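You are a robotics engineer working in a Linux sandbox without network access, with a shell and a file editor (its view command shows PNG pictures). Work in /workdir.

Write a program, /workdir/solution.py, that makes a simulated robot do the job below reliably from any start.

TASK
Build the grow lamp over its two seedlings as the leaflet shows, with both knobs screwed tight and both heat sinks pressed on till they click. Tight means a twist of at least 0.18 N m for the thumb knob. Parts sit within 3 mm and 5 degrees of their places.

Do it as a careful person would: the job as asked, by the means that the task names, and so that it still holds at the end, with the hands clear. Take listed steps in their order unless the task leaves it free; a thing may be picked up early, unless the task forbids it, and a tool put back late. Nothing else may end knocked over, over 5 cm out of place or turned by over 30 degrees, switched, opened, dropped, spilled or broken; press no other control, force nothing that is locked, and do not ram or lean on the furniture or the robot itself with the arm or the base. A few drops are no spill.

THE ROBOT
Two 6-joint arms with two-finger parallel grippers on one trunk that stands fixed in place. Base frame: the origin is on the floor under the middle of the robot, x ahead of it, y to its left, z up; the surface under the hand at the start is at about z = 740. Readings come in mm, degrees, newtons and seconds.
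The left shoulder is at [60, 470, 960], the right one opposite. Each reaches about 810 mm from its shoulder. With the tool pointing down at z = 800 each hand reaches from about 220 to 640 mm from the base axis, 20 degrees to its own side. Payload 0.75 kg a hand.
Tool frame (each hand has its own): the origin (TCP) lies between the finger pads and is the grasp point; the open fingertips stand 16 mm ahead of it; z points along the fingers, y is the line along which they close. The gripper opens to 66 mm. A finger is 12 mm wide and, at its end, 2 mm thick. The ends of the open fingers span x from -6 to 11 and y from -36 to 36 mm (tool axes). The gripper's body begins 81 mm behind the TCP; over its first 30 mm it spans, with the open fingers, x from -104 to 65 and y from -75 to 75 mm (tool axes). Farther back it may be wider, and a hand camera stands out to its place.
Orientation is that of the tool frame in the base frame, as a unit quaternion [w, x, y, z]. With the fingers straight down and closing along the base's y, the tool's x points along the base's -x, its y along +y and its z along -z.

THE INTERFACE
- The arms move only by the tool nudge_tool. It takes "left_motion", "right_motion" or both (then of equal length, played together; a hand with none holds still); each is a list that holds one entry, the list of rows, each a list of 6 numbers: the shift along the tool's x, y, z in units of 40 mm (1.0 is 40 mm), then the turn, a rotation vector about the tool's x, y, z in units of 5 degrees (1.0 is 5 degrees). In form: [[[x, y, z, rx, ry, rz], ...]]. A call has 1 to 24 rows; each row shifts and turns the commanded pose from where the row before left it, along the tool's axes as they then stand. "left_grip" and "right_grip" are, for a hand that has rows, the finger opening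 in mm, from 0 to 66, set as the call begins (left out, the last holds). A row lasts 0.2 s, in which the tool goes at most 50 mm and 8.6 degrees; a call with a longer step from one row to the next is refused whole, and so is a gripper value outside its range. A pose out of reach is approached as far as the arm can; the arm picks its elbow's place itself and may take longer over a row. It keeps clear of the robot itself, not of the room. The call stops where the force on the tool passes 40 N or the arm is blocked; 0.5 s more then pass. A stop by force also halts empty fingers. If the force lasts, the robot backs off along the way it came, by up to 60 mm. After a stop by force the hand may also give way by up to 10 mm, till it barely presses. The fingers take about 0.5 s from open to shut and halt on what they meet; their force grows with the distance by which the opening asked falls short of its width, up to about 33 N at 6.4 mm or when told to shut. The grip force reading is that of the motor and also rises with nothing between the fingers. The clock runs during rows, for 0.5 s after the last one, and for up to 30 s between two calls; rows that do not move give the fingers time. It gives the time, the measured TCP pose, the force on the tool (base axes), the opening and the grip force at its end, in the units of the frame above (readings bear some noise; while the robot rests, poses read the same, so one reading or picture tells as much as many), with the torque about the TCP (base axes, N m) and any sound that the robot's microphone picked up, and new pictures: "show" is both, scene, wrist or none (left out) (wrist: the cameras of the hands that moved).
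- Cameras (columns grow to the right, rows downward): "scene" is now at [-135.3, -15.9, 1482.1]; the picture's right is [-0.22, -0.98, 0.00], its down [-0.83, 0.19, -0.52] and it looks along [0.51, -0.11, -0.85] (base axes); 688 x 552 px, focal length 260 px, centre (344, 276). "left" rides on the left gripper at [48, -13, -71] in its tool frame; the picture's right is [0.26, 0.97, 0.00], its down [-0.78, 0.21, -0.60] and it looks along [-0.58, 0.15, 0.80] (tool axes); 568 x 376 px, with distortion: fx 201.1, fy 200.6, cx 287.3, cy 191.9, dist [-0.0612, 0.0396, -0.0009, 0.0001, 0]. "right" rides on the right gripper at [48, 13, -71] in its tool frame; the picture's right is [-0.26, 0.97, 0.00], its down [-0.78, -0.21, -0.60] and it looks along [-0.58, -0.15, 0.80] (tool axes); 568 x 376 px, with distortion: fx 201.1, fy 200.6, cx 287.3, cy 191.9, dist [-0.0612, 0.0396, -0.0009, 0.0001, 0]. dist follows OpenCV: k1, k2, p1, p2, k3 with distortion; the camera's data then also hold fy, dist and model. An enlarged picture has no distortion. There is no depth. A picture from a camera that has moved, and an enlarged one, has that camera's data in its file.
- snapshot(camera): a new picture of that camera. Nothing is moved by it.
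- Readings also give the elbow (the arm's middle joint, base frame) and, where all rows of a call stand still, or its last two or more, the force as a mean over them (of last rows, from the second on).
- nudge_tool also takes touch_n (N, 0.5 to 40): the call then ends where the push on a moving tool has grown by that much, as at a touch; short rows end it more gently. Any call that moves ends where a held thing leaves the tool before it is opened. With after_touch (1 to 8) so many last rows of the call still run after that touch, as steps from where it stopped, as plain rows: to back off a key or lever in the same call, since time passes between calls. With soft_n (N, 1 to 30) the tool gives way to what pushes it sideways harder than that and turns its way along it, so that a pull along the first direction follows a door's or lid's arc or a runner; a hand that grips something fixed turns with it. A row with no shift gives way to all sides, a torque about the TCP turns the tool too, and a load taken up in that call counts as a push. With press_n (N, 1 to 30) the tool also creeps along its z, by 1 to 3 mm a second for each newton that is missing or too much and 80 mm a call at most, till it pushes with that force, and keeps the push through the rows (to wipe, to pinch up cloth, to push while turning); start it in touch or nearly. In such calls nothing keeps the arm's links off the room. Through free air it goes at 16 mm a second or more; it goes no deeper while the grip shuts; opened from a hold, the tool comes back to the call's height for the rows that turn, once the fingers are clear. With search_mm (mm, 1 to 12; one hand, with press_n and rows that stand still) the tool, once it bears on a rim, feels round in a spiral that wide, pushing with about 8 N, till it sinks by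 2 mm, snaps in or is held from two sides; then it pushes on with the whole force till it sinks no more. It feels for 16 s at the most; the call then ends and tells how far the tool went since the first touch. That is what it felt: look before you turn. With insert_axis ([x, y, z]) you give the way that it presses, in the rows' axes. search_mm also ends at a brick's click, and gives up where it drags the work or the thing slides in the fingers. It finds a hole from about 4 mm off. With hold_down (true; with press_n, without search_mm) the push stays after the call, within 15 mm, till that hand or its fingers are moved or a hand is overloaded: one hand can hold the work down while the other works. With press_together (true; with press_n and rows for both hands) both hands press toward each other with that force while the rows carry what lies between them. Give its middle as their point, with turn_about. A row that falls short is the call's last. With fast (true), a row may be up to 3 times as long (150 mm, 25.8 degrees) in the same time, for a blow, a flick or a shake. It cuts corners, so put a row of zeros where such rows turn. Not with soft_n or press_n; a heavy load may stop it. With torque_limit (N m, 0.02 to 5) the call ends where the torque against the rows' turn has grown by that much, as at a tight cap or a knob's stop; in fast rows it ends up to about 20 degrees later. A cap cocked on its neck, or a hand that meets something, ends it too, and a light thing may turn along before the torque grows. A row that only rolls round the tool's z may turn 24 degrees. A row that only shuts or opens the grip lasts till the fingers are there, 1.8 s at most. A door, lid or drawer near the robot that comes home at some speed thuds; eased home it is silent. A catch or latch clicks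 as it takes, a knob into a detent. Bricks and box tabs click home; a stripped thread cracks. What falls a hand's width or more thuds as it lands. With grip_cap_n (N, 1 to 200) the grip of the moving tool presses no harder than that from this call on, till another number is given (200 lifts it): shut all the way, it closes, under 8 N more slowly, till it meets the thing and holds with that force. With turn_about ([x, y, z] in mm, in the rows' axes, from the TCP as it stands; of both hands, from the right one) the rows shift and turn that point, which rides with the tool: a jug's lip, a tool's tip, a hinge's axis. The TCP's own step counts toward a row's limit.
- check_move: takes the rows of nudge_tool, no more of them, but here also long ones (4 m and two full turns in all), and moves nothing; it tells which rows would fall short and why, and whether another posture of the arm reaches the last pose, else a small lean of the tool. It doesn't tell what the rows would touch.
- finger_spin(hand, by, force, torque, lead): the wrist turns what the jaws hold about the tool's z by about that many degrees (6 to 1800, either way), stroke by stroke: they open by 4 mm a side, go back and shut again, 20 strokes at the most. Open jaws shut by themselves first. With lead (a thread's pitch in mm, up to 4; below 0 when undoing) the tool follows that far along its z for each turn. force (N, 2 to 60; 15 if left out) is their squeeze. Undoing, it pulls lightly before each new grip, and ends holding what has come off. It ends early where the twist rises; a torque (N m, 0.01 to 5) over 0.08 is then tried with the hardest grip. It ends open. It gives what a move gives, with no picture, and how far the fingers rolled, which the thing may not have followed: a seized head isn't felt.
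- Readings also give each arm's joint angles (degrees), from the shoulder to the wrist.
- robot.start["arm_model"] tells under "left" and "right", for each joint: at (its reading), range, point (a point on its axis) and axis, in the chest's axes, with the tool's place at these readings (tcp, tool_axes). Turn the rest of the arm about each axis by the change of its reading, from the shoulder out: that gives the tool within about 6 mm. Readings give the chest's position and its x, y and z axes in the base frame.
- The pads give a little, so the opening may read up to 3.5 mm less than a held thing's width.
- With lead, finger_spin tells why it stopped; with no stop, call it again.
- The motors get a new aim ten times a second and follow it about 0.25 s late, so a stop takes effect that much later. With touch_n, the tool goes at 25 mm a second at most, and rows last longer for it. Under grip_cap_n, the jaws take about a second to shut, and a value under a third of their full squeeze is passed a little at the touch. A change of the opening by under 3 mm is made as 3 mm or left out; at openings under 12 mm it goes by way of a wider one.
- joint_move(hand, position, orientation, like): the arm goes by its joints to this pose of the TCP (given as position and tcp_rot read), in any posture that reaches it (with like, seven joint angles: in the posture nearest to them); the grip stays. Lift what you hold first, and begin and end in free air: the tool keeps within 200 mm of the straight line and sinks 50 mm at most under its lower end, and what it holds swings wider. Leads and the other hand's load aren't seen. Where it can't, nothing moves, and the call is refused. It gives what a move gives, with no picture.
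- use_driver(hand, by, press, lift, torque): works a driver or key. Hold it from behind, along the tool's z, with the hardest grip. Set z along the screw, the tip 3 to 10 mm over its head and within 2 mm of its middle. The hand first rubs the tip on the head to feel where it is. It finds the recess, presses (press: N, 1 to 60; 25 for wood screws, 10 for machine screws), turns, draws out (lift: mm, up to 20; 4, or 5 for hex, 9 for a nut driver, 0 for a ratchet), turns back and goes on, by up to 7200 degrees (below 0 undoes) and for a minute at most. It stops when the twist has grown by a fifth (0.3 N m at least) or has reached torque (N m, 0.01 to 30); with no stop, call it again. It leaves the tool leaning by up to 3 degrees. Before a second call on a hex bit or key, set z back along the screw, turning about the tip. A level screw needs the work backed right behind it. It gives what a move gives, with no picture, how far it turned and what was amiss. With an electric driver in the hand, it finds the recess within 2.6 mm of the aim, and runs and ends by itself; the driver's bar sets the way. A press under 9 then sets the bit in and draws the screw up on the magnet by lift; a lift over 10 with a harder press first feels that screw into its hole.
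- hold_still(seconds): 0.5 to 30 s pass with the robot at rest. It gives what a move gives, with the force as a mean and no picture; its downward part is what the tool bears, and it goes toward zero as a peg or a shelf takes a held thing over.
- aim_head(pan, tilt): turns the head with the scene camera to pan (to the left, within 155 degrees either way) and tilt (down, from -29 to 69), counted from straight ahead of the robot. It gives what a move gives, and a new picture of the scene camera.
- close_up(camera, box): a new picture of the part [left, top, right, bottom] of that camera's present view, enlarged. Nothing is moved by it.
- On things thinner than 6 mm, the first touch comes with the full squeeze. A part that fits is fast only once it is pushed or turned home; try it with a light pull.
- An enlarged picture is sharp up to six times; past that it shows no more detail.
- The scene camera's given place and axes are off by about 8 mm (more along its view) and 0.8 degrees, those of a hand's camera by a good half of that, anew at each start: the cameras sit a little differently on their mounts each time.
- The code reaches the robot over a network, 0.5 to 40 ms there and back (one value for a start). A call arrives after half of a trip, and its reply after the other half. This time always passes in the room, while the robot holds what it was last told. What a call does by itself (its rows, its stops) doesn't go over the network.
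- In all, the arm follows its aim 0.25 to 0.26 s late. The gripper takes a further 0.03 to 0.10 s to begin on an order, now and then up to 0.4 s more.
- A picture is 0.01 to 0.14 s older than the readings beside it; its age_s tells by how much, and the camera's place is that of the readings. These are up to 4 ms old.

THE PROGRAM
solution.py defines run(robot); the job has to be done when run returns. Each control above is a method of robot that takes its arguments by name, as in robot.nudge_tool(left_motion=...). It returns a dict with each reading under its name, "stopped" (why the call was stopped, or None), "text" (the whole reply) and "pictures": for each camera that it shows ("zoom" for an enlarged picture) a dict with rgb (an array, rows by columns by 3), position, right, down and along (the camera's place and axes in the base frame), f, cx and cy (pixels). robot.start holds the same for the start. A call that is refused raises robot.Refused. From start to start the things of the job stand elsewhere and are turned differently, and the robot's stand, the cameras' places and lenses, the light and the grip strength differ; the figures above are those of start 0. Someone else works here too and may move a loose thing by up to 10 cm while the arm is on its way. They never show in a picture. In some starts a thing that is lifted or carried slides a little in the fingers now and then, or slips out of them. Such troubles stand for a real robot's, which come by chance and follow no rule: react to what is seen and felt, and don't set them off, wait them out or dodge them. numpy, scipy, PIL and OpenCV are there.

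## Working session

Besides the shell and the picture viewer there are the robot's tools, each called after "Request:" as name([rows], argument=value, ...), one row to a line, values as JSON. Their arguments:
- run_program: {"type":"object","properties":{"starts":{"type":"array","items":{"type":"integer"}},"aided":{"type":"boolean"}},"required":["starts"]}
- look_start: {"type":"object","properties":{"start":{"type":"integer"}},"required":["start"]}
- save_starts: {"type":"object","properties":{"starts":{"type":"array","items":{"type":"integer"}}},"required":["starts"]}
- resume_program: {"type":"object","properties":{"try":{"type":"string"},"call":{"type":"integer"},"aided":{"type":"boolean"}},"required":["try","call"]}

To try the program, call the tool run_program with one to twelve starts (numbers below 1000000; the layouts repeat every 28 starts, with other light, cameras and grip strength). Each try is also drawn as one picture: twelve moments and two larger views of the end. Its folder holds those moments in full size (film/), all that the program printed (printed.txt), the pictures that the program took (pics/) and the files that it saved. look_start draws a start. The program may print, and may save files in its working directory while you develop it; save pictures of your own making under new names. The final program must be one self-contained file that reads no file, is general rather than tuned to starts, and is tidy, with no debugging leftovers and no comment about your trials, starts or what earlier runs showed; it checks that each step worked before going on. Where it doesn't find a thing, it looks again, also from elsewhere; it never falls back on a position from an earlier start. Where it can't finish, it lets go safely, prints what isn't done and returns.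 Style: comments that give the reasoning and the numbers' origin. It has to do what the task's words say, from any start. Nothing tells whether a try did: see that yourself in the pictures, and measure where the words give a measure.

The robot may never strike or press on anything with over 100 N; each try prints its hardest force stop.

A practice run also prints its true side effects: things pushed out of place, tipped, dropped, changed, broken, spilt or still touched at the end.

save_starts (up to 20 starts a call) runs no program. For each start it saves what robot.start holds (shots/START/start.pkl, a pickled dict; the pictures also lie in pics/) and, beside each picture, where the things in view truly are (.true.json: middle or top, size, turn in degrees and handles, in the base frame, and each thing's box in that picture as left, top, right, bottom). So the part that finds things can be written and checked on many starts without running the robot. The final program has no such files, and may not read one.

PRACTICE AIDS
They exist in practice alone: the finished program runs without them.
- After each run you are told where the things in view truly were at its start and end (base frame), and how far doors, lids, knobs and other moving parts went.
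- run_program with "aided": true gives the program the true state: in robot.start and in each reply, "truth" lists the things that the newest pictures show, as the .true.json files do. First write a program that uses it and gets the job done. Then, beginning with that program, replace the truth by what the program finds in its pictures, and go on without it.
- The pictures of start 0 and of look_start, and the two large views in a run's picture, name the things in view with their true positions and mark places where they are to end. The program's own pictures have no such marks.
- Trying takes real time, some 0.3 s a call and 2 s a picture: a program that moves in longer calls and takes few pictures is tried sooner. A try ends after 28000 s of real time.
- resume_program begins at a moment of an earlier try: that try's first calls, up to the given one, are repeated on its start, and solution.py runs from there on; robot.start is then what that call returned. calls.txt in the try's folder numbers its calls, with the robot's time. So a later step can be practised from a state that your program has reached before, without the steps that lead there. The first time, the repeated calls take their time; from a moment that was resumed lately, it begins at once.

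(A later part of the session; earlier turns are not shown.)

```bash
cd /workdir; cat src/20_vision.py src/30_arm.py
```

```text
# ---------------------------------------------------------------- pictures and outline fitting

SEEN = 0.45  # the share of an outline that must lie on edges; a wrong match gets about 0.3


def camera_pose(picture):
    u, _, v = np.linalg.svd(np.column_stack([picture["right"], picture["down"], picture["along"]]))
    return pose(picture["position"], u @ v)


def jogged(m, step, frame):
    """The pose m moved by a step (shifts, turns) given in that frame of the part."""
    return m @ frame @ pose(step[:3], step[3:]) @ inv(frame)


class View:
    """An enlarged (so undistorted) picture, with the camera's pose and whatever blocks its sight."""

    def __init__(self, picture, camera):
        self.rgb = picture["rgb"]
        self.lab = cv2.cvtColor(self.rgb.astype(np.float32) / 255, cv2.COLOR_RGB2Lab)
        self.f = picture["f"]
        self.middle = np.array([picture["cx"], picture["cy"]]) - 0.5
        self.size = np.array(self.rgb.shape[1::-1])
        self.camera = camera
        self.blocked = np.zeros(self.rgb.shape[:2], np.uint8)

    def pixels(self, points, camera=None):
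        seen = apply(inv(self.camera if camera is None else camera), points)
        return self.middle + self.f * seen[..., :2] / np.maximum(seen[..., 2:], 5.0)

    def block(self, corners):
        """Mark the picture of a convex body as not to be trusted."""
        hull = cv2.convexHull(np.clip(self.pixels(corners), -2e4, 2e4).astype(np.int32))
        cv2.fillConvexPoly(self.blocked, hull, 1)

    def open_at(self, uv):
        x, y = np.clip(np.round(uv), 0, self.size - 1).astype(int).T
        return (uv > 3).all(1) & (uv < self.size - 4).all(1) & (self.blocked[y, x] == 0)

    def on_plane(self, uv, height):
        ray = self.camera[:3, :3] @ np.append((np.asarray(uv) - self.middle) / self.f, 1)
        return self.camera[:3, 3] + ray * (height - self.camera[2, 3]) / ray[2]

    def scale(self, point):
        """Pixels per mm at that point."""
        return self.f / max(apply(inv(self.camera), point)[2], 20.0)

    def outline(self, shape, m, others=()):
        """The edges of the shape at pose m that this view shows: samples, pixels, outward normals."""
        eye = self.camera[:3, 3]
        edges = shape.edges(apply(inv(m), eye))
        points = apply(m, edges.at)
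        uv = self.pixels(points)
        keep = self.open_at(uv)
        for other, where in others:
            keep[keep] = ~other.hides(apply(inv(where), points[keep]), apply(inv(where), eye))
        edges, points, uv = edges.only(keep), points[keep], uv[keep]
        along = self.pixels(points + 0.05 * edges.along @ m[:3, :3].T) - uv
        normal = along[:, ::-1] * (1, -1) / (norm(along, axis=1)[:, None] + 1e-9)
        outward = self.pixels(points + 0.05 * edges.out @ m[:3, :3].T) - uv
        return edges, uv, normal * np.where((normal * outward).sum(1) < 0, -1, 1)[:, None]

    def find_edges(self, edges, uv, normal, span):
        """Look span pixels either way along each normal; gives the offsets and strengths of the best steps."""
        steps = np.arange(-span - 2, span + 2.01, 0.5)
        profile = 0
        for aside in (-2, -1, 0, 1, 2):
            at = (uv + aside * normal[:, ::-1] * (1, -1))[:, None] + steps[:, None] * normal[:, None]
            profile = profile + cv2.remap(self.lab, at.astype(np.float32), None, cv2.INTER_LINEAR,
                                          borderMode=cv2.BORDER_REPLICATE) / 5
        change, steps = profile[:, :-4] - profile[:, 4:], steps[2:-2]
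        # Against other things a part's colour says which way the step must go; a crease may go either way.
        strength = np.where(edges.hue.any(1)[:, None], np.maximum((change * edges.hue[:, None]).sum(2), 0),
                            norm(change, axis=2))
        peak = np.zeros(strength.shape, bool)
        peak[:, 1:-1] = (strength[:, 1:-1] >= strength[:, 2:]) & (strength[:, 1:-1] > strength[:, :-2])
        best = np.clip((np.sqrt(strength) * peak * np.exp(-(steps / span) ** 2)).argmax(1), 1, len(steps) - 2)
        a, b, c = (strength[np.arange(len(uv)), best + k] for k in (-1, 0, 1))
        offset = steps[best] + 0.25 * np.clip((a - c) / np.minimum(a - 2 * b + c, -1e-6), -2, 2)
        return offset, b * peak[np.arange(len(uv)), best]

    def search(self, shape, m, extent, others=(), frame=np.eye(4), budget=5000):
        """Try a grid of poses within extent of m (steps as in jogged); gives the best score and pose."""
        edges, uv, normal = self.outline(shape, m, others)
        if len(uv) < 8:
            return 0.0, m
        few = slice(None, None, len(uv) // 160 + 1)
        edges, uv, normal, extent = edges.only(few), uv[few], normal[few], np.array(extent, float)
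        # The grid is as fine as the budget allows, and the picture is blurred to match it.
        travel = extent * [np.percentile(norm(self.pixels(apply(jogged(m, d, frame), edges.at)) - uv, axis=1), 80)
                           for d in np.eye(6)]
        pitch = 1.5
        while np.prod(2 * np.round(travel / pitch) + 1) > budget:
            pitch *= 1.15
        counts = np.round(travel / pitch).astype(int)
        grid = np.array(list(itertools.product(*[np.arange(-n, n + 1) / max(n, 1) for n in counts])))
        moves = grid * extent
        turned = apply(inv(frame), edges.at) @ Rotation.from_rotvec(-moves[:, 3:], degrees=True).as_matrix()
        shrink = max(1.0, pitch / 2)
        small = cv2.resize(cv2.GaussianBlur(self.lab, (0, 0), 0.45 * pitch), None, fx=1 / shrink, fy=1 / shrink)
        gx, gy = (cv2.Sobel(small, cv2.CV_32F, dx, 1 - dx) * pitch / shrink / 6 for dx in (1, 0))
        cells = np.clip((self.pixels(apply(m @ frame, turned + moves[:, None, :3])) + 0.5) / shrink, 0,
                        np.array(small.shape[1::-1]) - 1).astype(int)
        score = np.zeros(len(moves))
        for i, ((c, s), hue, weight) in enumerate(zip(normal, edges.hue, edges.weight)):
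            x, y = gx[cells[:, i, 1], cells[:, i, 0]], gy[cells[:, i, 1], cells[:, i, 0]]
            step = np.maximum(-(c * x + s * y) @ hue, 0) if hue.any() else norm(c * x + s * y, axis=1)
            score += weight * np.tanh(np.maximum(step - norm(c * y - s * x, axis=1), 0) / 5)
        score *= (1 - 0.03 * (grid ** 2).sum(1)) / (edges.weight.sum() + 3)
        best = jogged(m, moves[score.argmax()], frame)
        if pitch > 3.5:
            return self.search(shape, best, extent * np.minimum(1.7 / np.maximum(counts, 1), 0.7), others, frame)
        return score.max(), best


def edge_weights(edges, offset, strength, span):
    """Faint edges and those far off the outline count for little."""
    return edges.weight * np.clip(strength / 8, 0, 1) / (1 + (offset / (0.3 * span)) ** 2) ** 2


def fit(views, shape, start, freedom, spans=(2.5, 1.5, 1.0, 0.7), others=(), prior=None, frame=np.eye(4)):
    """Refine a pose till the shape's edges lie on those in the views.

    freedom is how far the pose may be from the prior (steps as in jogged), spans how far
    edges are sought in each round (mm). Gives the pose, the matched share of the outline and the covariance.
    """
    m, prior, stiffness = start, start if prior is None else prior, np.diag(1 / np.square(freedom, dtype=float))
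    for span_mm in spans:
        found = []
        for view in views:
            edges, uv, normal = view.outline(shape, m, others)
            if len(uv):
                span = max(2.0, span_mm * view.scale(m[:3, 3]))
                offset, strength = view.find_edges(edges, uv, normal, span)
                found.append((view, edges, uv + offset[:, None] * normal, normal, strength, span))
        if not found:
            return m, 0.0, inv(stiffness)
        for _ in range(3):
            drift = inv(prior @ frame) @ m @ frame
            lhs, rhs = stiffness.copy(), -stiffness @ np.r_[drift[:3, 3], turn_of(drift[:3, :3])]
            matched = total = 0
            for view, edges, target, normal, strength, span in found:
                miss = [((view.pixels(apply(jogged(m, d, frame), edges.at)) - target) * normal).sum(1)
                        for d in np.vstack([np.zeros(6), 0.01 * np.eye(6)])]
                slope = (np.column_stack(miss[1:]) - miss[0][:, None]) / 0.01
                # Neighbouring samples err alike, so each is taken as good to half a search span only.
                weight = edge_weights(edges, miss[0], strength, span) / (0.5 * span) ** 2
                lhs += slope.T @ (weight[:, None] * slope)
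                rhs -= slope.T @ (weight * miss[0])
                matched += edges.weight[(np.abs(miss[0]) < 0.55 * span) & (strength > 2.5)].sum()
                total += edges.weight.sum()
            step = np.linalg.solve(lhs, rhs)
            m, share = jogged(m, step, frame), matched / (total + 3)
    return m, share, inv(lhs)



def locate(views, shape, m, extent, freedom, others=(), frame=np.eye(4)):
    """Search the first view within extent of m, then fit in all; gives what fit gives."""
    count = int(np.ceil(extent[5] / 12))  # the outline is worked out anew every 24 degrees
    yaws = (np.arange(count) * 2 + 1 - count) * extent[5] / count if count else [0]
    extent = (*extent[:5], extent[5] / max(count, 1))
    _, start = max((views[0].search(shape, jogged(m, (0, 0, 0, 0, 0, yaw), frame), extent, others, frame)
                    for yaw in yaws), key=lambda found: found[0])
    # The prior keeps the height and tilt that are expected, at the place and turn that were found.
    drift = inv(m @ frame) @ start @ frame
    prior = jogged(m, (*drift[:2, 3], 0, 0, 0, yaw_of(drift)), frame)
    pixel = 1 / views[0].scale(start[:3, 3])
    return fit(views, shape, start, freedom, np.maximum((1.6, 1.1, 0.7, 0.6), np.array((6, 4, 3, 2.5)) * pixel),
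               others, prior, frame)

# ---------------------------------------------------------------- the arms

UPPER_ARM, FOREARM, HAND = np.array([60.0, 0.0, 300.0]), 300.0, 199.8  # from arm_model
JOINT_LOW = np.array([-170, -100, 2, -170, -100, -170.0])  # arm_model's ranges, less a margin
JOINT_HIGH = np.array([170, 69, 172, 170, 120, 170.0])
STRETCH = 598.0  # shoulder to wrist; the links add up to 606, and the aim must be free to lead
# Degrees by which a joint sags below its aim, and by which it trails it while it slides (fitted to the readings).
# The second rows are the growth of each per metre of reach.
SAG = np.array([[0, 0, 0.3, 0, 0.1, 0], [0, 2.7, 0, 0, 0, 0]])
FRICTION = np.array([[0.11, 0.3, 0.38, 0.16, 0.21, 0.21], [0, 1.7, 0, 0, 0, 0]])
STIFFNESS = np.array([43, 265, 227, 78, 37, 10.4])  # N m per radian, from the forces read while pressing


def about_y(angle):
    c, s = np.cos(np.radians(angle)), np.sin(np.radians(angle))
    return np.array([[c, 0, s], [0, 1, 0], [-s, 0, c]])


def about_z(angle):
    c, s = np.cos(np.radians(angle)), np.sin(np.radians(angle))
    return np.array([[c, -s, 0], [s, c, 0], [0, 0, 1]])


class Arm:
    """One arm. Poses given to it and read from it are true ones, with the joints' zero errors taken out.

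    The controller's aim can't be read, and it wanders by 0.4 mm a call. So it is tracked here, led by the
    joints' sag and friction, and put right after each free move from where the joints have come to rest.
    """

    def __init__(self, rig, name):
        self.rig, self.name = rig, name
        self.sign = 1 if name == "right" else -1
        model = rig.robot.start["arm_model"][name]
        self.shoulder = np.array(model["point"][1]) + np.round(rig.robot.start["chest position"])
        self.zero = np.zeros(6)  # true joint angles less read ones
        self.way = np.zeros(6)  # -1 to 1: which way each joint last slid
        self.read(rig.robot.start)
        self.plan, self.aim = self.q, self.aim_for(self.q)  # where the joints should be; what the controller is told
        self.lens = rig.robot.start["pictures"][name]
        self.nominal_mount = inv(self.tool) @ camera_pose(self.lens)
        self.mount = self.nominal_mount
        self.opening = 66.0
        self.load = self.hold = None  # the thing in the fingers, and its pose in the tool's frame
        self.source = None  # where it stood, and the grip that took it

    def chain(self, q):
        """Joint points, joint axes and tool pose at these angles."""
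        s = self.sign
        swing = about_z(s * q[0])
        elbow = self.shoulder + swing @ about_y(q[1]) @ UPPER_ARM
        fore = swing @ about_y(q[1] + q[2])
        wrist = elbow + FOREARM * fore[:, 2]
        hand = fore @ about_z(s * q[3]) @ about_y(q[4])
        points = np.array([self.shoulder, self.shoulder, elbow, wrist, wrist, wrist])
        axes = np.array([s * UP, swing[:, 1], swing[:, 1], s * fore[:, 2], hand[:, 1], s * hand[:, 2]])
        return points, axes, pose(wrist + HAND * hand[:, 2], hand @ about_z(s * q[5]))

    def solve(self, m):
        """Joint angles for a pose, elbow up and wrist bent down; out of reach, the arm is stretched."""
        x, y, z = m[:3, 3] - HAND * m[:3, 2] - self.shoulder
        upper, span = norm(UPPER_ARM), norm([x, y, z])
        bend = np.arccos(np.clip((span ** 2 - upper ** 2 - FOREARM ** 2) / (2 * upper * FOREARM), -1, 1))
        lift = np.arctan2(np.hypot(x, y), z) - np.arctan2(FOREARM * np.sin(bend), upper + FOREARM * np.cos(bend))
        crook = np.arctan2(UPPER_ARM[0], UPPER_ARM[2])
        swing, q1, q2 = np.degrees([np.arctan2(y, x), lift - crook, bend + crook])
        r = (about_z(swing) @ about_y(q1 + q2)).T @ m[:3, :3]
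        q3, q4, q5 = np.degrees([np.arctan2(r[1, 2], r[0, 2]), np.arccos(np.clip(r[2, 2], -1, 1)),
                                 np.arctan2(r[2, 1], -r[2, 0])])
        return np.array([self.sign * swing, q1, q2, self.sign * q3, q4, self.sign * q5])

    def angles(self, m):
        """The read angles at which the tool truly stands at m."""
        return self.solve(m) - self.zero

    def true_pose(self, q):
        return self.chain(q + self.zero)[2]

    def slack(self, m):
        """How far inside its reach (mm) and joint ranges (degrees) the arm is at m; below 0 it can't."""
        if norm(m[:3, 3] - HAND * m[:3, 2] - self.shoulder) > STRETCH + 6:
            return -10.0
        q = self.angles(m)
        span = norm(self.chain(q)[0][3] - self.shoulder)
        # The wrist is kept well bent and the forearm little rolled: a straight wrist flips over.
        return min(STRETCH - span, *(q - JOINT_LOW), *(JOINT_HIGH - q), q[4] - 13, 75 - abs(q[3]))

    def read(self, reply):
        """Fuse the readings of pose (0.1 mm, 0.12 degrees) and joints (0.1 degrees) into joint angles."""
        q = np.delete(np.array(reply[self.name + "_joint angles"], float), 2)
        w, x, y, z = reply[self.name + "_tcp_rot"]
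        points, axes, m = self.chain(q)
        miss = np.r_[(reply[self.name + "_position"] - m[:3, 3]) / 0.1,
                     turn_of(Rotation.from_quat([x, y, z, w]).as_matrix() @ m[:3, :3].T) / 0.12, np.zeros(6)]
        slope = np.vstack([np.radians(np.cross(axes, m[:3, 3] - points).T) / 0.1, axes.T / 0.12, np.eye(6) / 0.1])
        self.q = q + np.linalg.lstsq(slope, miss, rcond=None)[0]
        self.gap = reply[self.name + "_finger_gap"]

    @property
    def tool(self):
        return self.true_pose(self.q)

    def aim_for(self, q):
        reach = norm((self.chain(q)[0][3] - self.shoulder)[:2]) / 1000
        return self.chain(q + (1, reach) @ (self.way * FRICTION - SAG))[2]

    def correct(self, trust):
        """Take that share of each joint's miss as an error of the tracked aim."""
        self.aim = self.chain(self.solve(self.aim) + trust * np.clip(self.q - self.plan, -1.5, 1.5))[2]

    def send(self, aims, **options):
        """Play a list of aim poses as rows; ends at the first stop and tells why."""
        longest = 126 if options.get("fast") else 42  # a row may turn by 8.6 degrees, a fast one three times that
        aims = [between(a, b, (i + 1) / count) for a, b in zip([self.aim] + aims, aims)
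                for count in [int(span_of(a, b) / longest) + 1] for i in range(count)]
        for first in range(0, len(aims), 24):
            rows, before = [], self.aim
            for aim in aims[first:first + 24]:
                step = inv(before) @ aim
                rows.append([*map(float, step[:3, 3] / 40), *map(float, turn_of(step[:3, :3]) / 5)])
                before = aim
            reply = self.rig.call("nudge_tool", **{self.name + "_motion": [rows], self.name + "_grip": self.opening},
                                  **options)
            stop = reply["stopped"] or ("out of reach" if "out of reach" in reply["text"] else None)
            self.aim = before
            if stop:
                self.plan, self.aim, self.way = self.q, self.chain(self.q)[2], 0 * self.way
            if self.lost_load():
                raise Trouble(f"the {self.load.kind.name} slipped out of the fingers")
            if stop:
                return stop
        return None

    def lost_load(self):
        return self.load is not None and self.gap < self.load.kind.width - 6

    def paced(self, path, pace):
        """The way through these joint angles cut into rows of up to pace mm, easing in and out."""
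        path = np.array([self.plan] + list(path))
        fine = np.vstack([path[:1]] + [np.linspace(a, b, int(np.abs(b - a).max() / 2) + 2)[1:]
                                       for a, b in zip(path, path[1:])])
        poses = [self.chain(q)[2] for q in fine]
        way = np.cumsum([0] + [span_of(a, b) + 1e-6 for a, b in zip(poses, poses[1:])])
        steps = []
        while sum(steps) < way[-1]:
            count = len(steps) + 1
            steps = [min(pace, 4 * 2.2 ** i, 2.5 * 2.0 ** (count - 1 - i)) for i in range(count)]
        marks = np.cumsum(steps) * way[-1] / sum(steps)
        return np.column_stack([np.interp(marks, way, column) for column in fine.T])

    def follow(self, path, pace=30.0, learn=0.6, **options):
        """Go through a list of joint angles (with no pace, one a row). learn is 0 where the hand may touch."""
        start, aims = self.plan, []
        for q in self.paced(path, pace) if pace else path:
            self.plan, self.way = q, np.clip(self.way + (q - self.plan) / 0.03, -1, 1)
            aims.append(self.aim_for(q))
        stop = self.send(aims, **options)
        self.correct(learn * (np.abs(self.way) > 0.9) * (np.abs(self.plan - start) > 0.02))
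        return stop

    def line(self, goal, pace=15.0, learn=0.6):
        """Straight to a pose."""
        here = self.true_pose(self.plan)
        count = int(span_of(here, goal) / 10) + 1
        return self.follow([self.angles(between(here, goal, (i + 1) / count)) for i in range(count)], pace, learn)

    def glide(self, goal, point=(0, 0, 0), side=0.5, spin=1.0):
        """Come down on a pose again and again, till that point of the tool is within side mm of its upright line.

        A joint that sticks may be anywhere in its friction band. So each is made to slide in from one side;
        then a stroke repeats to 0.4 mm, and the arm can go on down with no joint turning back.
        """
        q = self.angles(goal)
        top = self.angles(raised(goal, 12)) - q
        top = np.where(top < 0, -1, 1) * np.maximum(np.abs(top), 0.3)
        for trust in (0.6, 0.5, 0.5, 0.5):
            self.follow([q + part * top for part in (1, 1, 0.55, 0.2, 0)], None, 0)
            self.correct(trust)
            miss = apply(self.tool, point) - apply(goal, point)
            if norm(miss[:2]) < side and abs(miss[2]) < 2.5 and abs(wrap(yaw_of(self.tool) - yaw_of(goal))) < spin:
                return

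    def relax(self):
        """Stop pushing."""
        self.plan, self.way = self.q, 0 * self.way
        self.follow([self.q], None)

    def grip(self, opening, force=200, rows=1):
        self.opening = float(opening)
        self.send([self.aim] * rows, grip_cap_n=force)
        return self.gap
```

```bash
cd /workdir; cat src/40_rig.py src/45_survey.py
```

```text
# ---------------------------------------------------------------- what stands on the table

CELL, MAP_CORNER, MAP_SIZE = 2.5, np.array([100.0, -800.0]), np.array([360, 640])


def cells_of(points):
    return np.clip((points[..., :2] - MAP_CORNER) / CELL + 0.5, 0, MAP_SIZE - 1).astype(np.int32)


def disc(radius):
    return cv2.getStructuringElement(cv2.MORPH_ELLIPSE, (2 * int(round(radius)) + 1,) * 2)


class Ground:
    """A height map of the clutter and the given things, widened by a small margin and by a large one.

    A plan for later keeps spare mm more of room and of reach, since all will be measured anew by then.
    """

    def __init__(self, clutter, things, spare=0.0):
        self.spare, tops = spare, np.full(MAP_SIZE, TABLE, np.float32)
        hulls = [apply(thing.pose, hull) for thing in things for hull in thing.kind.bulk]
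        for hull in sorted(hulls, key=lambda hull: hull[:, 2].max()):
            cv2.fillConvexPoly(tops, cv2.convexHull(cells_of(hull)[:, ::-1].copy()), float(hull[:, 2].max()))
        self.tops = np.maximum(tops, clutter)
        self.near, self.wide = (cv2.dilate(self.tops, disc(margin / CELL)) for margin in (2.5 + spare, 15))

    def headroom(self, points):
        """The least height of the points above the map, with the small margin and with the large one."""
        x, y = cells_of(points).T
        return (points[:, 2] - self.near[x, y]).min(), (points[:, 2] - self.wide[x, y]).min()


# ---------------------------------------------------------------- the robot as a whole

class Rig:
    """Both arms and the cameras, and what is known of the table."""

    def __init__(self, robot):
        self.robot, self.arms, self.things = robot, [], []
        self.arms = [Arm(self, name) for name in ("right", "left")]
        self.clutter = np.full(MAP_SIZE, TABLE, np.float32)
        self.active, self.snapped, self.doubts = self.arms[0], False, []

    def call(self, name, **arguments):
        reply = getattr(self.robot, name)(**arguments)
        if "left_position" in reply:
            self.snapped |= bool(re.search("snap|click", str(reply.get("heard"))))
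            for arm in self.arms:
                arm.read(reply)
                if arm.load:
                    arm.load.pose = arm.tool @ arm.hold
        return reply

    def all(self, kind):
        return [thing for thing in self.things if thing.kind is kind]

    def loose(self, *kinds):
        return [thing for thing in self.things if thing.kind in kinds and not thing.fitted]

    def ground(self, *without, coming=()):
        without += tuple(arm.load for arm in self.arms)
        things = [thing for thing in self.things if thing not in without] + list(coming)
        return Ground(self.clutter, things, 5 * bool(coming))

    # ------------------------------------------------------------ moving

    def body(self, arm, q, gap, load=True):
        """Points on the hand, its load and the forearm at these joint angles."""
        joints, _, tool = arm.chain(q + arm.zero)
        forearm = np.linspace(joints[3], joints[2], 14)[:, None] + grid((-36, 36), (-36, 36), (-42, -42), pitch=18)
        points = [apply(tool, gripper_points(gap)), forearm.reshape(-1, 3)]
        if load and arm.load:
            points.append(apply(tool @ arm.hold, arm.load.kind.shape.hull[::3]))
        return np.vstack(points)

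    def route(self, arm, goal):
        """Joint angles along a way to the goal: up, across as low as is safe, and down."""
        ground, ends = self.ground(), (arm.tool, goal)

        def aloft(m, height):
            m = raised(m, max(0, height - m[2, 3]))
            x, y, z = m[:3, 3] - HAND * m[:3, 2] - arm.shoulder
            excess = max(0, 1 - np.sqrt(STRETCH ** 2 - z ** 2) / np.hypot(x, y))
            return shifted(m, (-excess * x, -excess * y, 0))

        def climb(m, height):
            """Straight up from m; where the wrist would run out of its range, it stays as it is."""
            path = [arm.angles(m)]
            for z in np.linspace(m[2, 3], height, 9)[1:]:
                q = arm.angles(aloft(m, z))
                path.append(q if arm.slack(arm.true_pose(q)) > -2 else np.r_[q[:3], path[-1][3:]])
            return path

        def headroom(path):
            return np.min([(*ground.headroom(points), points[:, 2].min())
                           for points in (self.body(arm, q, max(arm.gap, arm.opening)) for q in path)], axis=0)

        # Long moves stay above the small loose parts, wherever they may have got to.
        tallest = max([0] + [thing.kind.height for thing in self.loose(POT, SHADE, SINK) if thing is not arm.load])
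        floor = TABLE + (max(tallest, 30) + 15) * (norm((goal - ends[0])[:2, 3]) > 70)
        allowed = min(0, *(headroom([arm.angles(m)])[0] for m in ends)) - 1
        lowest = min(m[2, 3] for m in ends)
        # A way round in front of the lamp is taken only if it saves much height.
        for _, height, detour in sorted((height + 90 * detour, height, detour) for detour in (0, 1)
                                        for height in np.arange(lowest, 1160, 15)):
            up, down = (climb(m, height) for m in ends)
            marks = [up[-1], down[-1]]
            if detour:
                middle = arm.true_pose(np.mean(marks, axis=0))
                marks.insert(1, arm.angles(aloft(shifted(middle, (self.base.at[0] - 160 - middle[0, 3], 0, 0)), height)))
            across = [q for a, b in zip(marks, marks[1:])
                      for q in np.linspace(a, b, int(np.abs((b - a) * (1, 1, 1, .4, .4, .25)).max() / 1.5) + 2)]
            if all(wide > 12 and low > floor for _, wide, low in (headroom([q]) for q in across)) and \
                    headroom(up + down)[0] > allowed and all(arm.slack(arm.true_pose(q)) > -2 for q in marks):
                return up + across + down[::-1]
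        raise Trouble(f"the {arm.name} arm finds no free way")

    def travel(self, arm, goal):
        self.active = arm
        for other in self.arms:
            if other is not arm:
                self.park(other)
        stop = arm.follow(self.route(arm, goal), 35)
        if stop:
            raise Trouble(f"the {arm.name} arm was stopped on its way: {stop}")
        if span_of(arm.tool, goal) > 6:
            arm.line(goal)

    def park(self, arm):
        """Out of the other arm's way and out of the head camera's sight of the parts."""
        spot = tool_pose((250, -arm.sign * 480, 1030))
        if norm(arm.tool[:3, 3] - spot[:3, 3]) > 30:
            arm.follow(self.route(arm, spot), 40)

    # ------------------------------------------------------------ looking with a hand's camera

    def view(self, arm, points, margin=6.0):
        """An enlarged picture of these points and margin mm round them, with the fingers masked."""
        lens = arm.lens
        size = np.array(lens["rgb"].shape[1::-1])
        seen = apply(inv(arm.tool @ arm.mount), points)
        depth = np.maximum(seen[:, 2:], 20)
        low, high = (np.clip((lens["cx"], lens["cy"]) + lens["f"] * (seen[:, :2] + sign * margin) / depth, 0, size)
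                     for sign in (-1, 1))
        low, high = low.min(0), high.max(0)
        half = size / 2 * max(1 / 6, *((high - low) / size))
        middle = np.clip((low + high) / 2, half, size - half)
        picture = self.call("close_up", camera=arm.name, box=[*map(float, middle - half), *map(float, middle + half)])
        picture = picture["pictures"]["zoom"]
        # The joints creep a little after a move, so their angles are taken from the picture's own data.
        q = arm.solve(camera_pose(picture) @ inv(arm.nominal_mount))
        view = self.masked(View(picture, arm.true_pose(q) @ arm.mount), arm, arm.true_pose(q))
        view.q = q
        return view

    def masked(self, view, arm, tool):
        view.tool = tool
        for side in (-1, 1):
            sections = apply(tool, finger_sections(arm.gap, side))
            for pair in zip(sections, sections[1:]):
                view.block(np.vstack(pair))
        return view

    def others(self, thing):
        """The things that may stand in the way of a look at this one."""
        return [(other.kind.shape, other.pose) for other in self.things
                if other is not thing and norm((other.at - thing.at)[:2]) < 260]

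    # ------------------------------------------------------------ calibration

    def vantages(self, arm, target, count, distances):
        """Poses that see the target well, in postures as unlike each other as the room allows."""
        ground, found = self.ground(), []
        towards = np.degrees(np.arctan2(*(target - arm.shoulder)[1::-1]))
        for heading, lean, roll, distance in itertools.product(range(-80, 81, 20), (-10, 5, 20, 35), (-45, 0, 45),
                                                               distances):
            m = tool_pose(target, towards + heading, lean) @ pose(by=(0, 0, roll)) @ pose((-10, 0, -distance))
            if arm.slack(m) > 3 and ground.headroom(self.body(arm, arm.angles(m), 66))[1] > 55:
                found.append(arm.angles(m))
        if not found:
            return []
        found = np.array(found)
        scaled = found / (found.std(0) + 1)
        chosen = [norm(scaled - scaled.mean(0), axis=1).argmin()]
        while len(chosen) < count:
            chosen.append(norm(scaled[:, None] - scaled[chosen], axis=2).min(1).argmax())
        order = chosen[:1] + sorted(chosen[1:], key=lambda i: found[i, 5])
        return [arm.true_pose(found[i]) for i in order]

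    def calibrate(self, base):
        """Find the joints' zero errors and the cameras' true mounts from several looks at the base."""
        sights, first = {}, base.pose
        # Expected errors: the joints, the cameras (from the task's text), and the base as the head saw it.
        spread = np.array(([1, 1, 1, 2, 2, 2] + [3, 3, 3, .35, .35, .35]) * 2 + [20, 20, 2])
        x = np.zeros(27)

        def misfit(trial):
            for arm, own in zip(self.arms, trial[:24].reshape(2, 12)):
                arm.zero, arm.mount = own[:6], pose(own[6:9], own[9:]) @ arm.nominal_mount
            base.pose = first @ upright((*trial[24:26], 0), trial[26])
            misses = [trial / spread]
            for (arm, view), (_, seen, whiten) in sights.items():
                drift = inv(arm.true_pose(view.q) @ arm.mount @ seen) @ base.pose
                misses.append(whiten @ np.r_[drift[:3, 3], turn_of(drift[:3, :3])])
            return np.concatenate(misses)

        def measure(arm, view, doubt):
            view.camera = arm.true_pose(view.q) @ arm.mount
            _, m = view.search(BASE.shape, base.pose, np.array((1, 1, .4, 0, 0, .2)) * doubt, self.others(base))
            m, share, cover = fit([view], BASE.shape, m, (20, 20, 20, 4, 4, 4), (7, 5, 3, 2, 1.3, 1)[2 * (doubt < 5):],
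                                  self.others(base))
            if share > max(0.55, sights.get((arm, view), [0])[0] - 0.02):
                # The arm model itself is good to about 0.4 mm and 0.15 degrees.
                whiten = inv(np.linalg.cholesky(cover + np.diag([.16] * 3 + [.02] * 3)))
                sights[arm, view] = share, inv(view.camera) @ m, whiten
                x[:] = least_squares(misfit, x, x_scale=spread, loss="soft_l1", f_scale=2, max_nfev=12).x
                misfit(x)

        for arm in self.arms:
            views = []
            for m in self.vantages(arm, base.at + 15 * UP, 7, (150, 210)):
                self.travel(arm, m)
                doubt = (55, 15, 8)[min(sum(seer is arm for seer, _ in sights), 2)]
                views.append(self.view(arm, apply(base.pose, BASE.shape.hull), doubt))
                measure(arm, views[-1], doubt)
            # The first views were matched from a poor guess and may have caught on wrong edges.
            for view in views + views:
                measure(arm, view, 3)
            if sum(seer is arm for seer, _ in sights) < 4:
                raise Trouble(f"the {arm.name} hand's camera can't make out the base")


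# ---------------------------------------------------------------- finding the parts

STOCK = {BASE: 1, SAUCER: 1, BAR: 1, HOLDER: 1, POST: 2, POT: 2, SINK: 2, MODULE: 2, SHADE: 2, KNOB: 2}
# Colours against the table's own, which cancels the light and the camera's cast: the logarithms of
# brightness, of red over green and of blue over green, then the scatter of each (measured in close-ups).
TONES = {WHITE: (.28, -.07, .12, .2, .04, .05), GREEN: (-.75, -.58, -.28, .35, .2, .12),
         CLAY: (-.75, .43, -.15, .35, .11, .11), WOOD: (-.65, .24, -.27, .35, .08, .11),
         BLACK: (-1.35, -.07, .14, .4, .1, .12), PINK: (-.15, .49, .33, .35, .13, .22),
         BLUE: (-1.05, -.52, .66, .45, .2, .22)}
MAP_POINTS = np.dstack([*(MAP_CORNER[:, None, None] + CELL * np.indices(MAP_SIZE)), np.full(MAP_SIZE, TABLE)])


class Outlook:
    """A wide view of the table, sorted by colour."""

    def __init__(self, view):
        self.view = view
        logs = np.log(cv2.GaussianBlur(view.rgb.astype(np.float32), (0, 0), 1) + 8)
        # Most of the work area is bare, so its median is the table's colour.
        uv = view.pixels(grid((300, 700), (-400, 400), (TABLE, TABLE), pitch=6))
        x, y = uv[view.open_at(uv)].astype(int).T
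        logs -= np.median(logs[y, x], axis=0)
        self.tone = np.dstack([logs.mean(2), logs[..., 0] - logs[..., 1], logs[..., 2] - logs[..., 1]])
        # Shadows darken the table but hardly tint it.
        self.bare = (norm(self.tone[..., 1:], axis=2) < 0.07) & (self.tone[..., 0] > -0.7)
        lit = self.flat(self.bare & (self.tone[..., 0] > -0.4), 0) > 0.5
        lit = cv2.morphologyEx(lit.astype(np.uint8), cv2.MORPH_OPEN, disc(6))
        self.table = cv2.fillConvexPoly(0 * lit, cv2.convexHull(cv2.findNonZero(lit)), 1) > 0 if lit.any() else lit > 0

    def likeness(self, hue):
        tone = np.array(TONES[hue], np.float32)
        return np.exp(-0.25 * (((self.tone - tone[:3]) / tone[3:]) ** 2).sum(2) ** 2 / 3)

    def flat(self, picture, height):
        """The picture laid out on the map's cells, as if all that it shows were this high over the table."""
        uv = self.view.pixels(MAP_POINTS + height * UP).astype(np.float32)
        return cv2.remap(picture.astype(np.float32), uv, None, cv2.INTER_LINEAR)

    def cover(self, things, margin=0.0):
        """Which pixels these things take up, with margin mm round them."""
        mask = np.zeros(self.bare.shape, np.uint8)
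        for thing in things:
            for hull in thing.kind.bulk:
                corners = cv2.convexHull(np.clip(self.view.pixels(apply(thing.pose, hull)), -2e4, 2e4).astype(np.int32))
                cv2.fillConvexPoly(mask, corners, 1)
                cv2.polylines(mask, [corners], True, 1, int(2 * margin * self.view.scale(thing.at)) + 1)
        return mask > 0

    def shows_gone(self, thing):
        """Whether there is bare table where the thing should be. The steel posts mirror the table."""
        if thing.kind is POST or not self.view.open_at(self.view.pixels(thing.at[None]))[0]:
            return False
        return self.bare[self.cover([thing])].mean() > 0.6

    def guesses(self, kind, likeness):
        """The poses at which the kind's footprint is best filled by its colour, with little of that round it."""
        flat = self.flat(likeness, 0.4 * kind.shape.high[2])
        half, scores = int(kind.radius / CELL) + 10, []
        yaws = range(0, 180, 10) if kind.radius > 40 else [0]
        for yaw in yaws:
            corners = np.round(apply(upright((0, 0, 0), yaw), kind.shape.hull)[:, 1::-1] / CELL + half)
            stamp = cv2.fillConvexPoly(np.zeros((2 * half + 1,) * 2, np.float32), cv2.convexHull(corners.astype(np.int32)), 1)
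            ring = cv2.dilate(stamp, disc(9)) - cv2.dilate(stamp, disc(4))
            scores.append(cv2.filter2D(flat, -1, stamp / stamp.sum() - 0.7 * ring / ring.sum()))
        score, best = np.max(scores, axis=0) * self.table, np.argmax(scores, axis=0)
        least = max(0.06, 0.3 * score.max())
        for _ in range(6):
            cell = np.unravel_index(score.argmax(), score.shape)
            if score[cell] > least:
                yield upright(MAP_POINTS[cell], yaws[best[cell]])
            score[norm(MAP_POINTS - MAP_POINTS[cell], axis=2) < 10 + 0.7 * kind.radius] = 0

    def find(self, kind, known, depth=0.1):
        """The best match for a further part of this kind that stands within depth mm of the table, or None."""
        view, others = self.view, [(thing.kind.shape, thing.pose) for thing in known]
        if kind is POST:
            slots = [holder.pose @ pose((0, y, 10)) for holder in known if holder.kind is HOLDER for y in (-33, 33)]
            found = [locate([view], kind.shape, m, (5, 5, 0, 0, 0, 0), (3, 3, .1, .1, .1, 1), others)
                     for m in slots if all(norm(thing.at - m[:3, 3]) > 20 for thing in known)]
            return next((Thing(kind, m) for m, share, _ in found if share > 0.55), None)
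        free = ~self.cover(known, 3) & (view.blocked == 0)
        likeness, best = self.likeness(kind.shape.solids[0].hue) * free, (0.0, None)
        for m in self.guesses(kind, likeness):
            if any(thing.kind is BASE and abs(m[1, 3] - thing.at[1]) > 480 for thing in known):
                continue  # that far to the side lie the parts of other jobs
            spin = 10 if kind.radius > 40 else kind.symmetry / 2
            reach = 10 + 0.15 * kind.height
            m, share, _ = locate([view], kind.shape, m, (reach, reach, 0, 0, 0, spin),
                                 (5 + depth, 5 + depth, depth, .1, .1, 5 if spin else .01), others)
            inside = self.cover([Thing(kind, m)]) & free
            fill = likeness[inside].sum() / (inside.sum() + 20)
            # The posts hide a good part of their holder's outline.
            if share > SEEN + (-0.05 if kind is HOLDER else 0.1) and fill > kind.fill and share + fill > best[0]:
                best = share + fill, Thing(kind, m)
            if best[0] > 0.7 + kind.fill and share > 0.7:
                break
        return best[1]

    def clutter(self, known, base):
        """Heights of all else on the table: as tall as it can be, going by its outline in this one view."""
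        odd = cv2.morphologyEx((~self.bare & ~self.cover(known, 6)).astype(np.uint8), cv2.MORPH_OPEN, disc(4))
        odd = cv2.morphologyEx(odd, cv2.MORPH_CLOSE, disc(4))
        taken, tops = self.table.copy(), np.full(MAP_SIZE, TABLE, np.float32)
        for height in range(0, 220, 10):
            taken &= self.flat(odd, height) > 0.5
            tops += 10 * taken
        tops = cv2.morphologyEx(tops, cv2.MORPH_CLOSE, disc(5))
        # Only the leaflets behind the work are tall, and they lean back by 30 degrees; what stands beside it
        # (a tank of 100 mm at most) merely seems so where its outline runs into theirs.
        face = TABLE + np.maximum(2 * CELL * np.cumsum(tops > TABLE, axis=0, dtype=np.float32), 55)
        return np.minimum(tops, np.where(MAP_POINTS[..., 0] > base.at[0] + 150, face, TABLE + 120))


class Surveyor(Rig):
    """Keeps track of where the parts stand."""

    head_error = np.eye(4)

    def overview(self, pan=0):
        """The head camera's view of the work area, pieced together from six pictures enlarged four times."""
        for arm in self.arms:
            self.park(arm)
        wide = self.call("aim_head", pan=pan, tilt=48)["pictures"]["scene"]
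        h, w = (length / 4 for length in wide["rgb"].shape[:2])
        tiles = [[self.call("close_up", camera="scene", box=[w * x, h * y, w * (x + 1), h * (y + 1)])["pictures"]["zoom"]
                  for x in (0.5, 1.5, 2.5)] for y in (1, 2)]
        whole = dict(tiles[0][0], rgb=np.vstack([np.hstack([tile["rgb"] for tile in row]) for row in tiles]))
        return Outlook(View(whole, self.head_error @ camera_pose(whole)))

    def missing(self):
        return [kind for kind, count in STOCK.items() if len(self.all(kind)) < count]

    def take_stock(self, outlook):
        """Drop the loose things that have left their spots, and look for those that are missing."""
        held = [arm.load for arm in self.arms]
        self.things = [thing for thing in self.things if thing.fitted or thing in held or not outlook.shows_gone(thing)]
        for kind in self.missing():
            while kind in self.missing() and (thing := outlook.find(kind, self.things)):
                self.things.append(thing)

    def search(self, near):
        """Look for the missing parts from above with the hands' cameras, beginning near that point."""
        x, y, _ = self.base.at
        targets = grid((x - 110, x + 130), (y - 270, y + 270), (TABLE, TABLE), pitch=270)
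        for target in sorted(targets, key=lambda target: norm(target - near)):
            for arm in sorted(self.arms, key=lambda arm: norm(arm.shoulder - target)):
                for m in self.vantages(arm, target, 1, (260, 320)) if self.missing() else ():
                    self.travel(arm, m)
                    self.take_stock(Outlook(self.view(arm, target + grid((-150, 150), (-170, 170), (0, 0), pitch=170))))

    def survey(self, near):
        """Find the lamp and the loose parts anew."""
        head = self.overview()
        m, share, _ = locate([head.view], BASE.shape, self.base.pose, (110, 110, 0, 0, 0, 30), (5, 5, .1, .1, .1, 5),
                             [(thing.kind.shape, thing.pose) for thing in self.things if thing is not self.base])
        if share > SEEN + 0.1 and span_of(self.base.pose, m) > 12:
            self.move_lamp(self.base.pose, m)
        self.take_stock(head)
        self.search(near)

    def forget(self, thing):
        """Drop a part that is not where it was. A post may have been moved together with its holder."""
        mates = self.loose(POST, HOLDER) if thing.kind is POST else []
        self.things = [other for other in self.things
                       if other is not thing and not (other in mates and norm(other.at - thing.at) < 80)]

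    def move_lamp(self, before, after):
        """One built-in part was found to have moved, so all the others have moved with it."""
        for thing in self.things:
            if thing.fitted:
                thing.pose = standing(after) @ inv(standing(before)) @ thing.pose

    def align_head(self, view, seen):
        """Take the likeliest error of the head's camera that makes the base, where it stands, look as it was seen."""
        error = (8, 8, 16, .8, .8, .8)  # from the task's text
        seen = fit([view], BASE.shape, seen, error, (4, 3, 2, 2), prior=self.base.pose,
                   frame=inv(self.base.pose) @ view.camera)[0]
        self.head_error = self.base.pose @ inv(seen)

    def prepare(self):
        """Find the base, calibrate the hands' cameras and the head's on it, then find all the rest."""
        for pan in (0, 6, -6):
            first = self.overview(pan)
            if base := first.find(BASE, [], 30):
                break
        else:
            raise Trouble("the base is not seen")
        seen, self.base, base.fitted = base.pose, base, True
        base.pose = upright((*base.at[:2], TABLE), yaw_of(seen))
        self.things = [base]
        self.take_stock(first)
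        # Till the cameras are calibrated, everything may stand 30 mm from where it seems to.
        self.clutter = first.clutter(self.things, base)
        self.clutter = cv2.dilate(self.ground().tops, disc(30 / CELL))
        self.calibrate(base)
        self.align_head(first.view, seen)
        self.things, head = [base], self.overview()
        self.take_stock(head)
        self.table, self.clutter = head.table, head.clutter(self.things, base)
        self.search((base.at[0] + 150, base.at[1] + 280, TABLE))  # the posts hide what stands behind them
        self.clutter = head.clutter(self.things, base)
```

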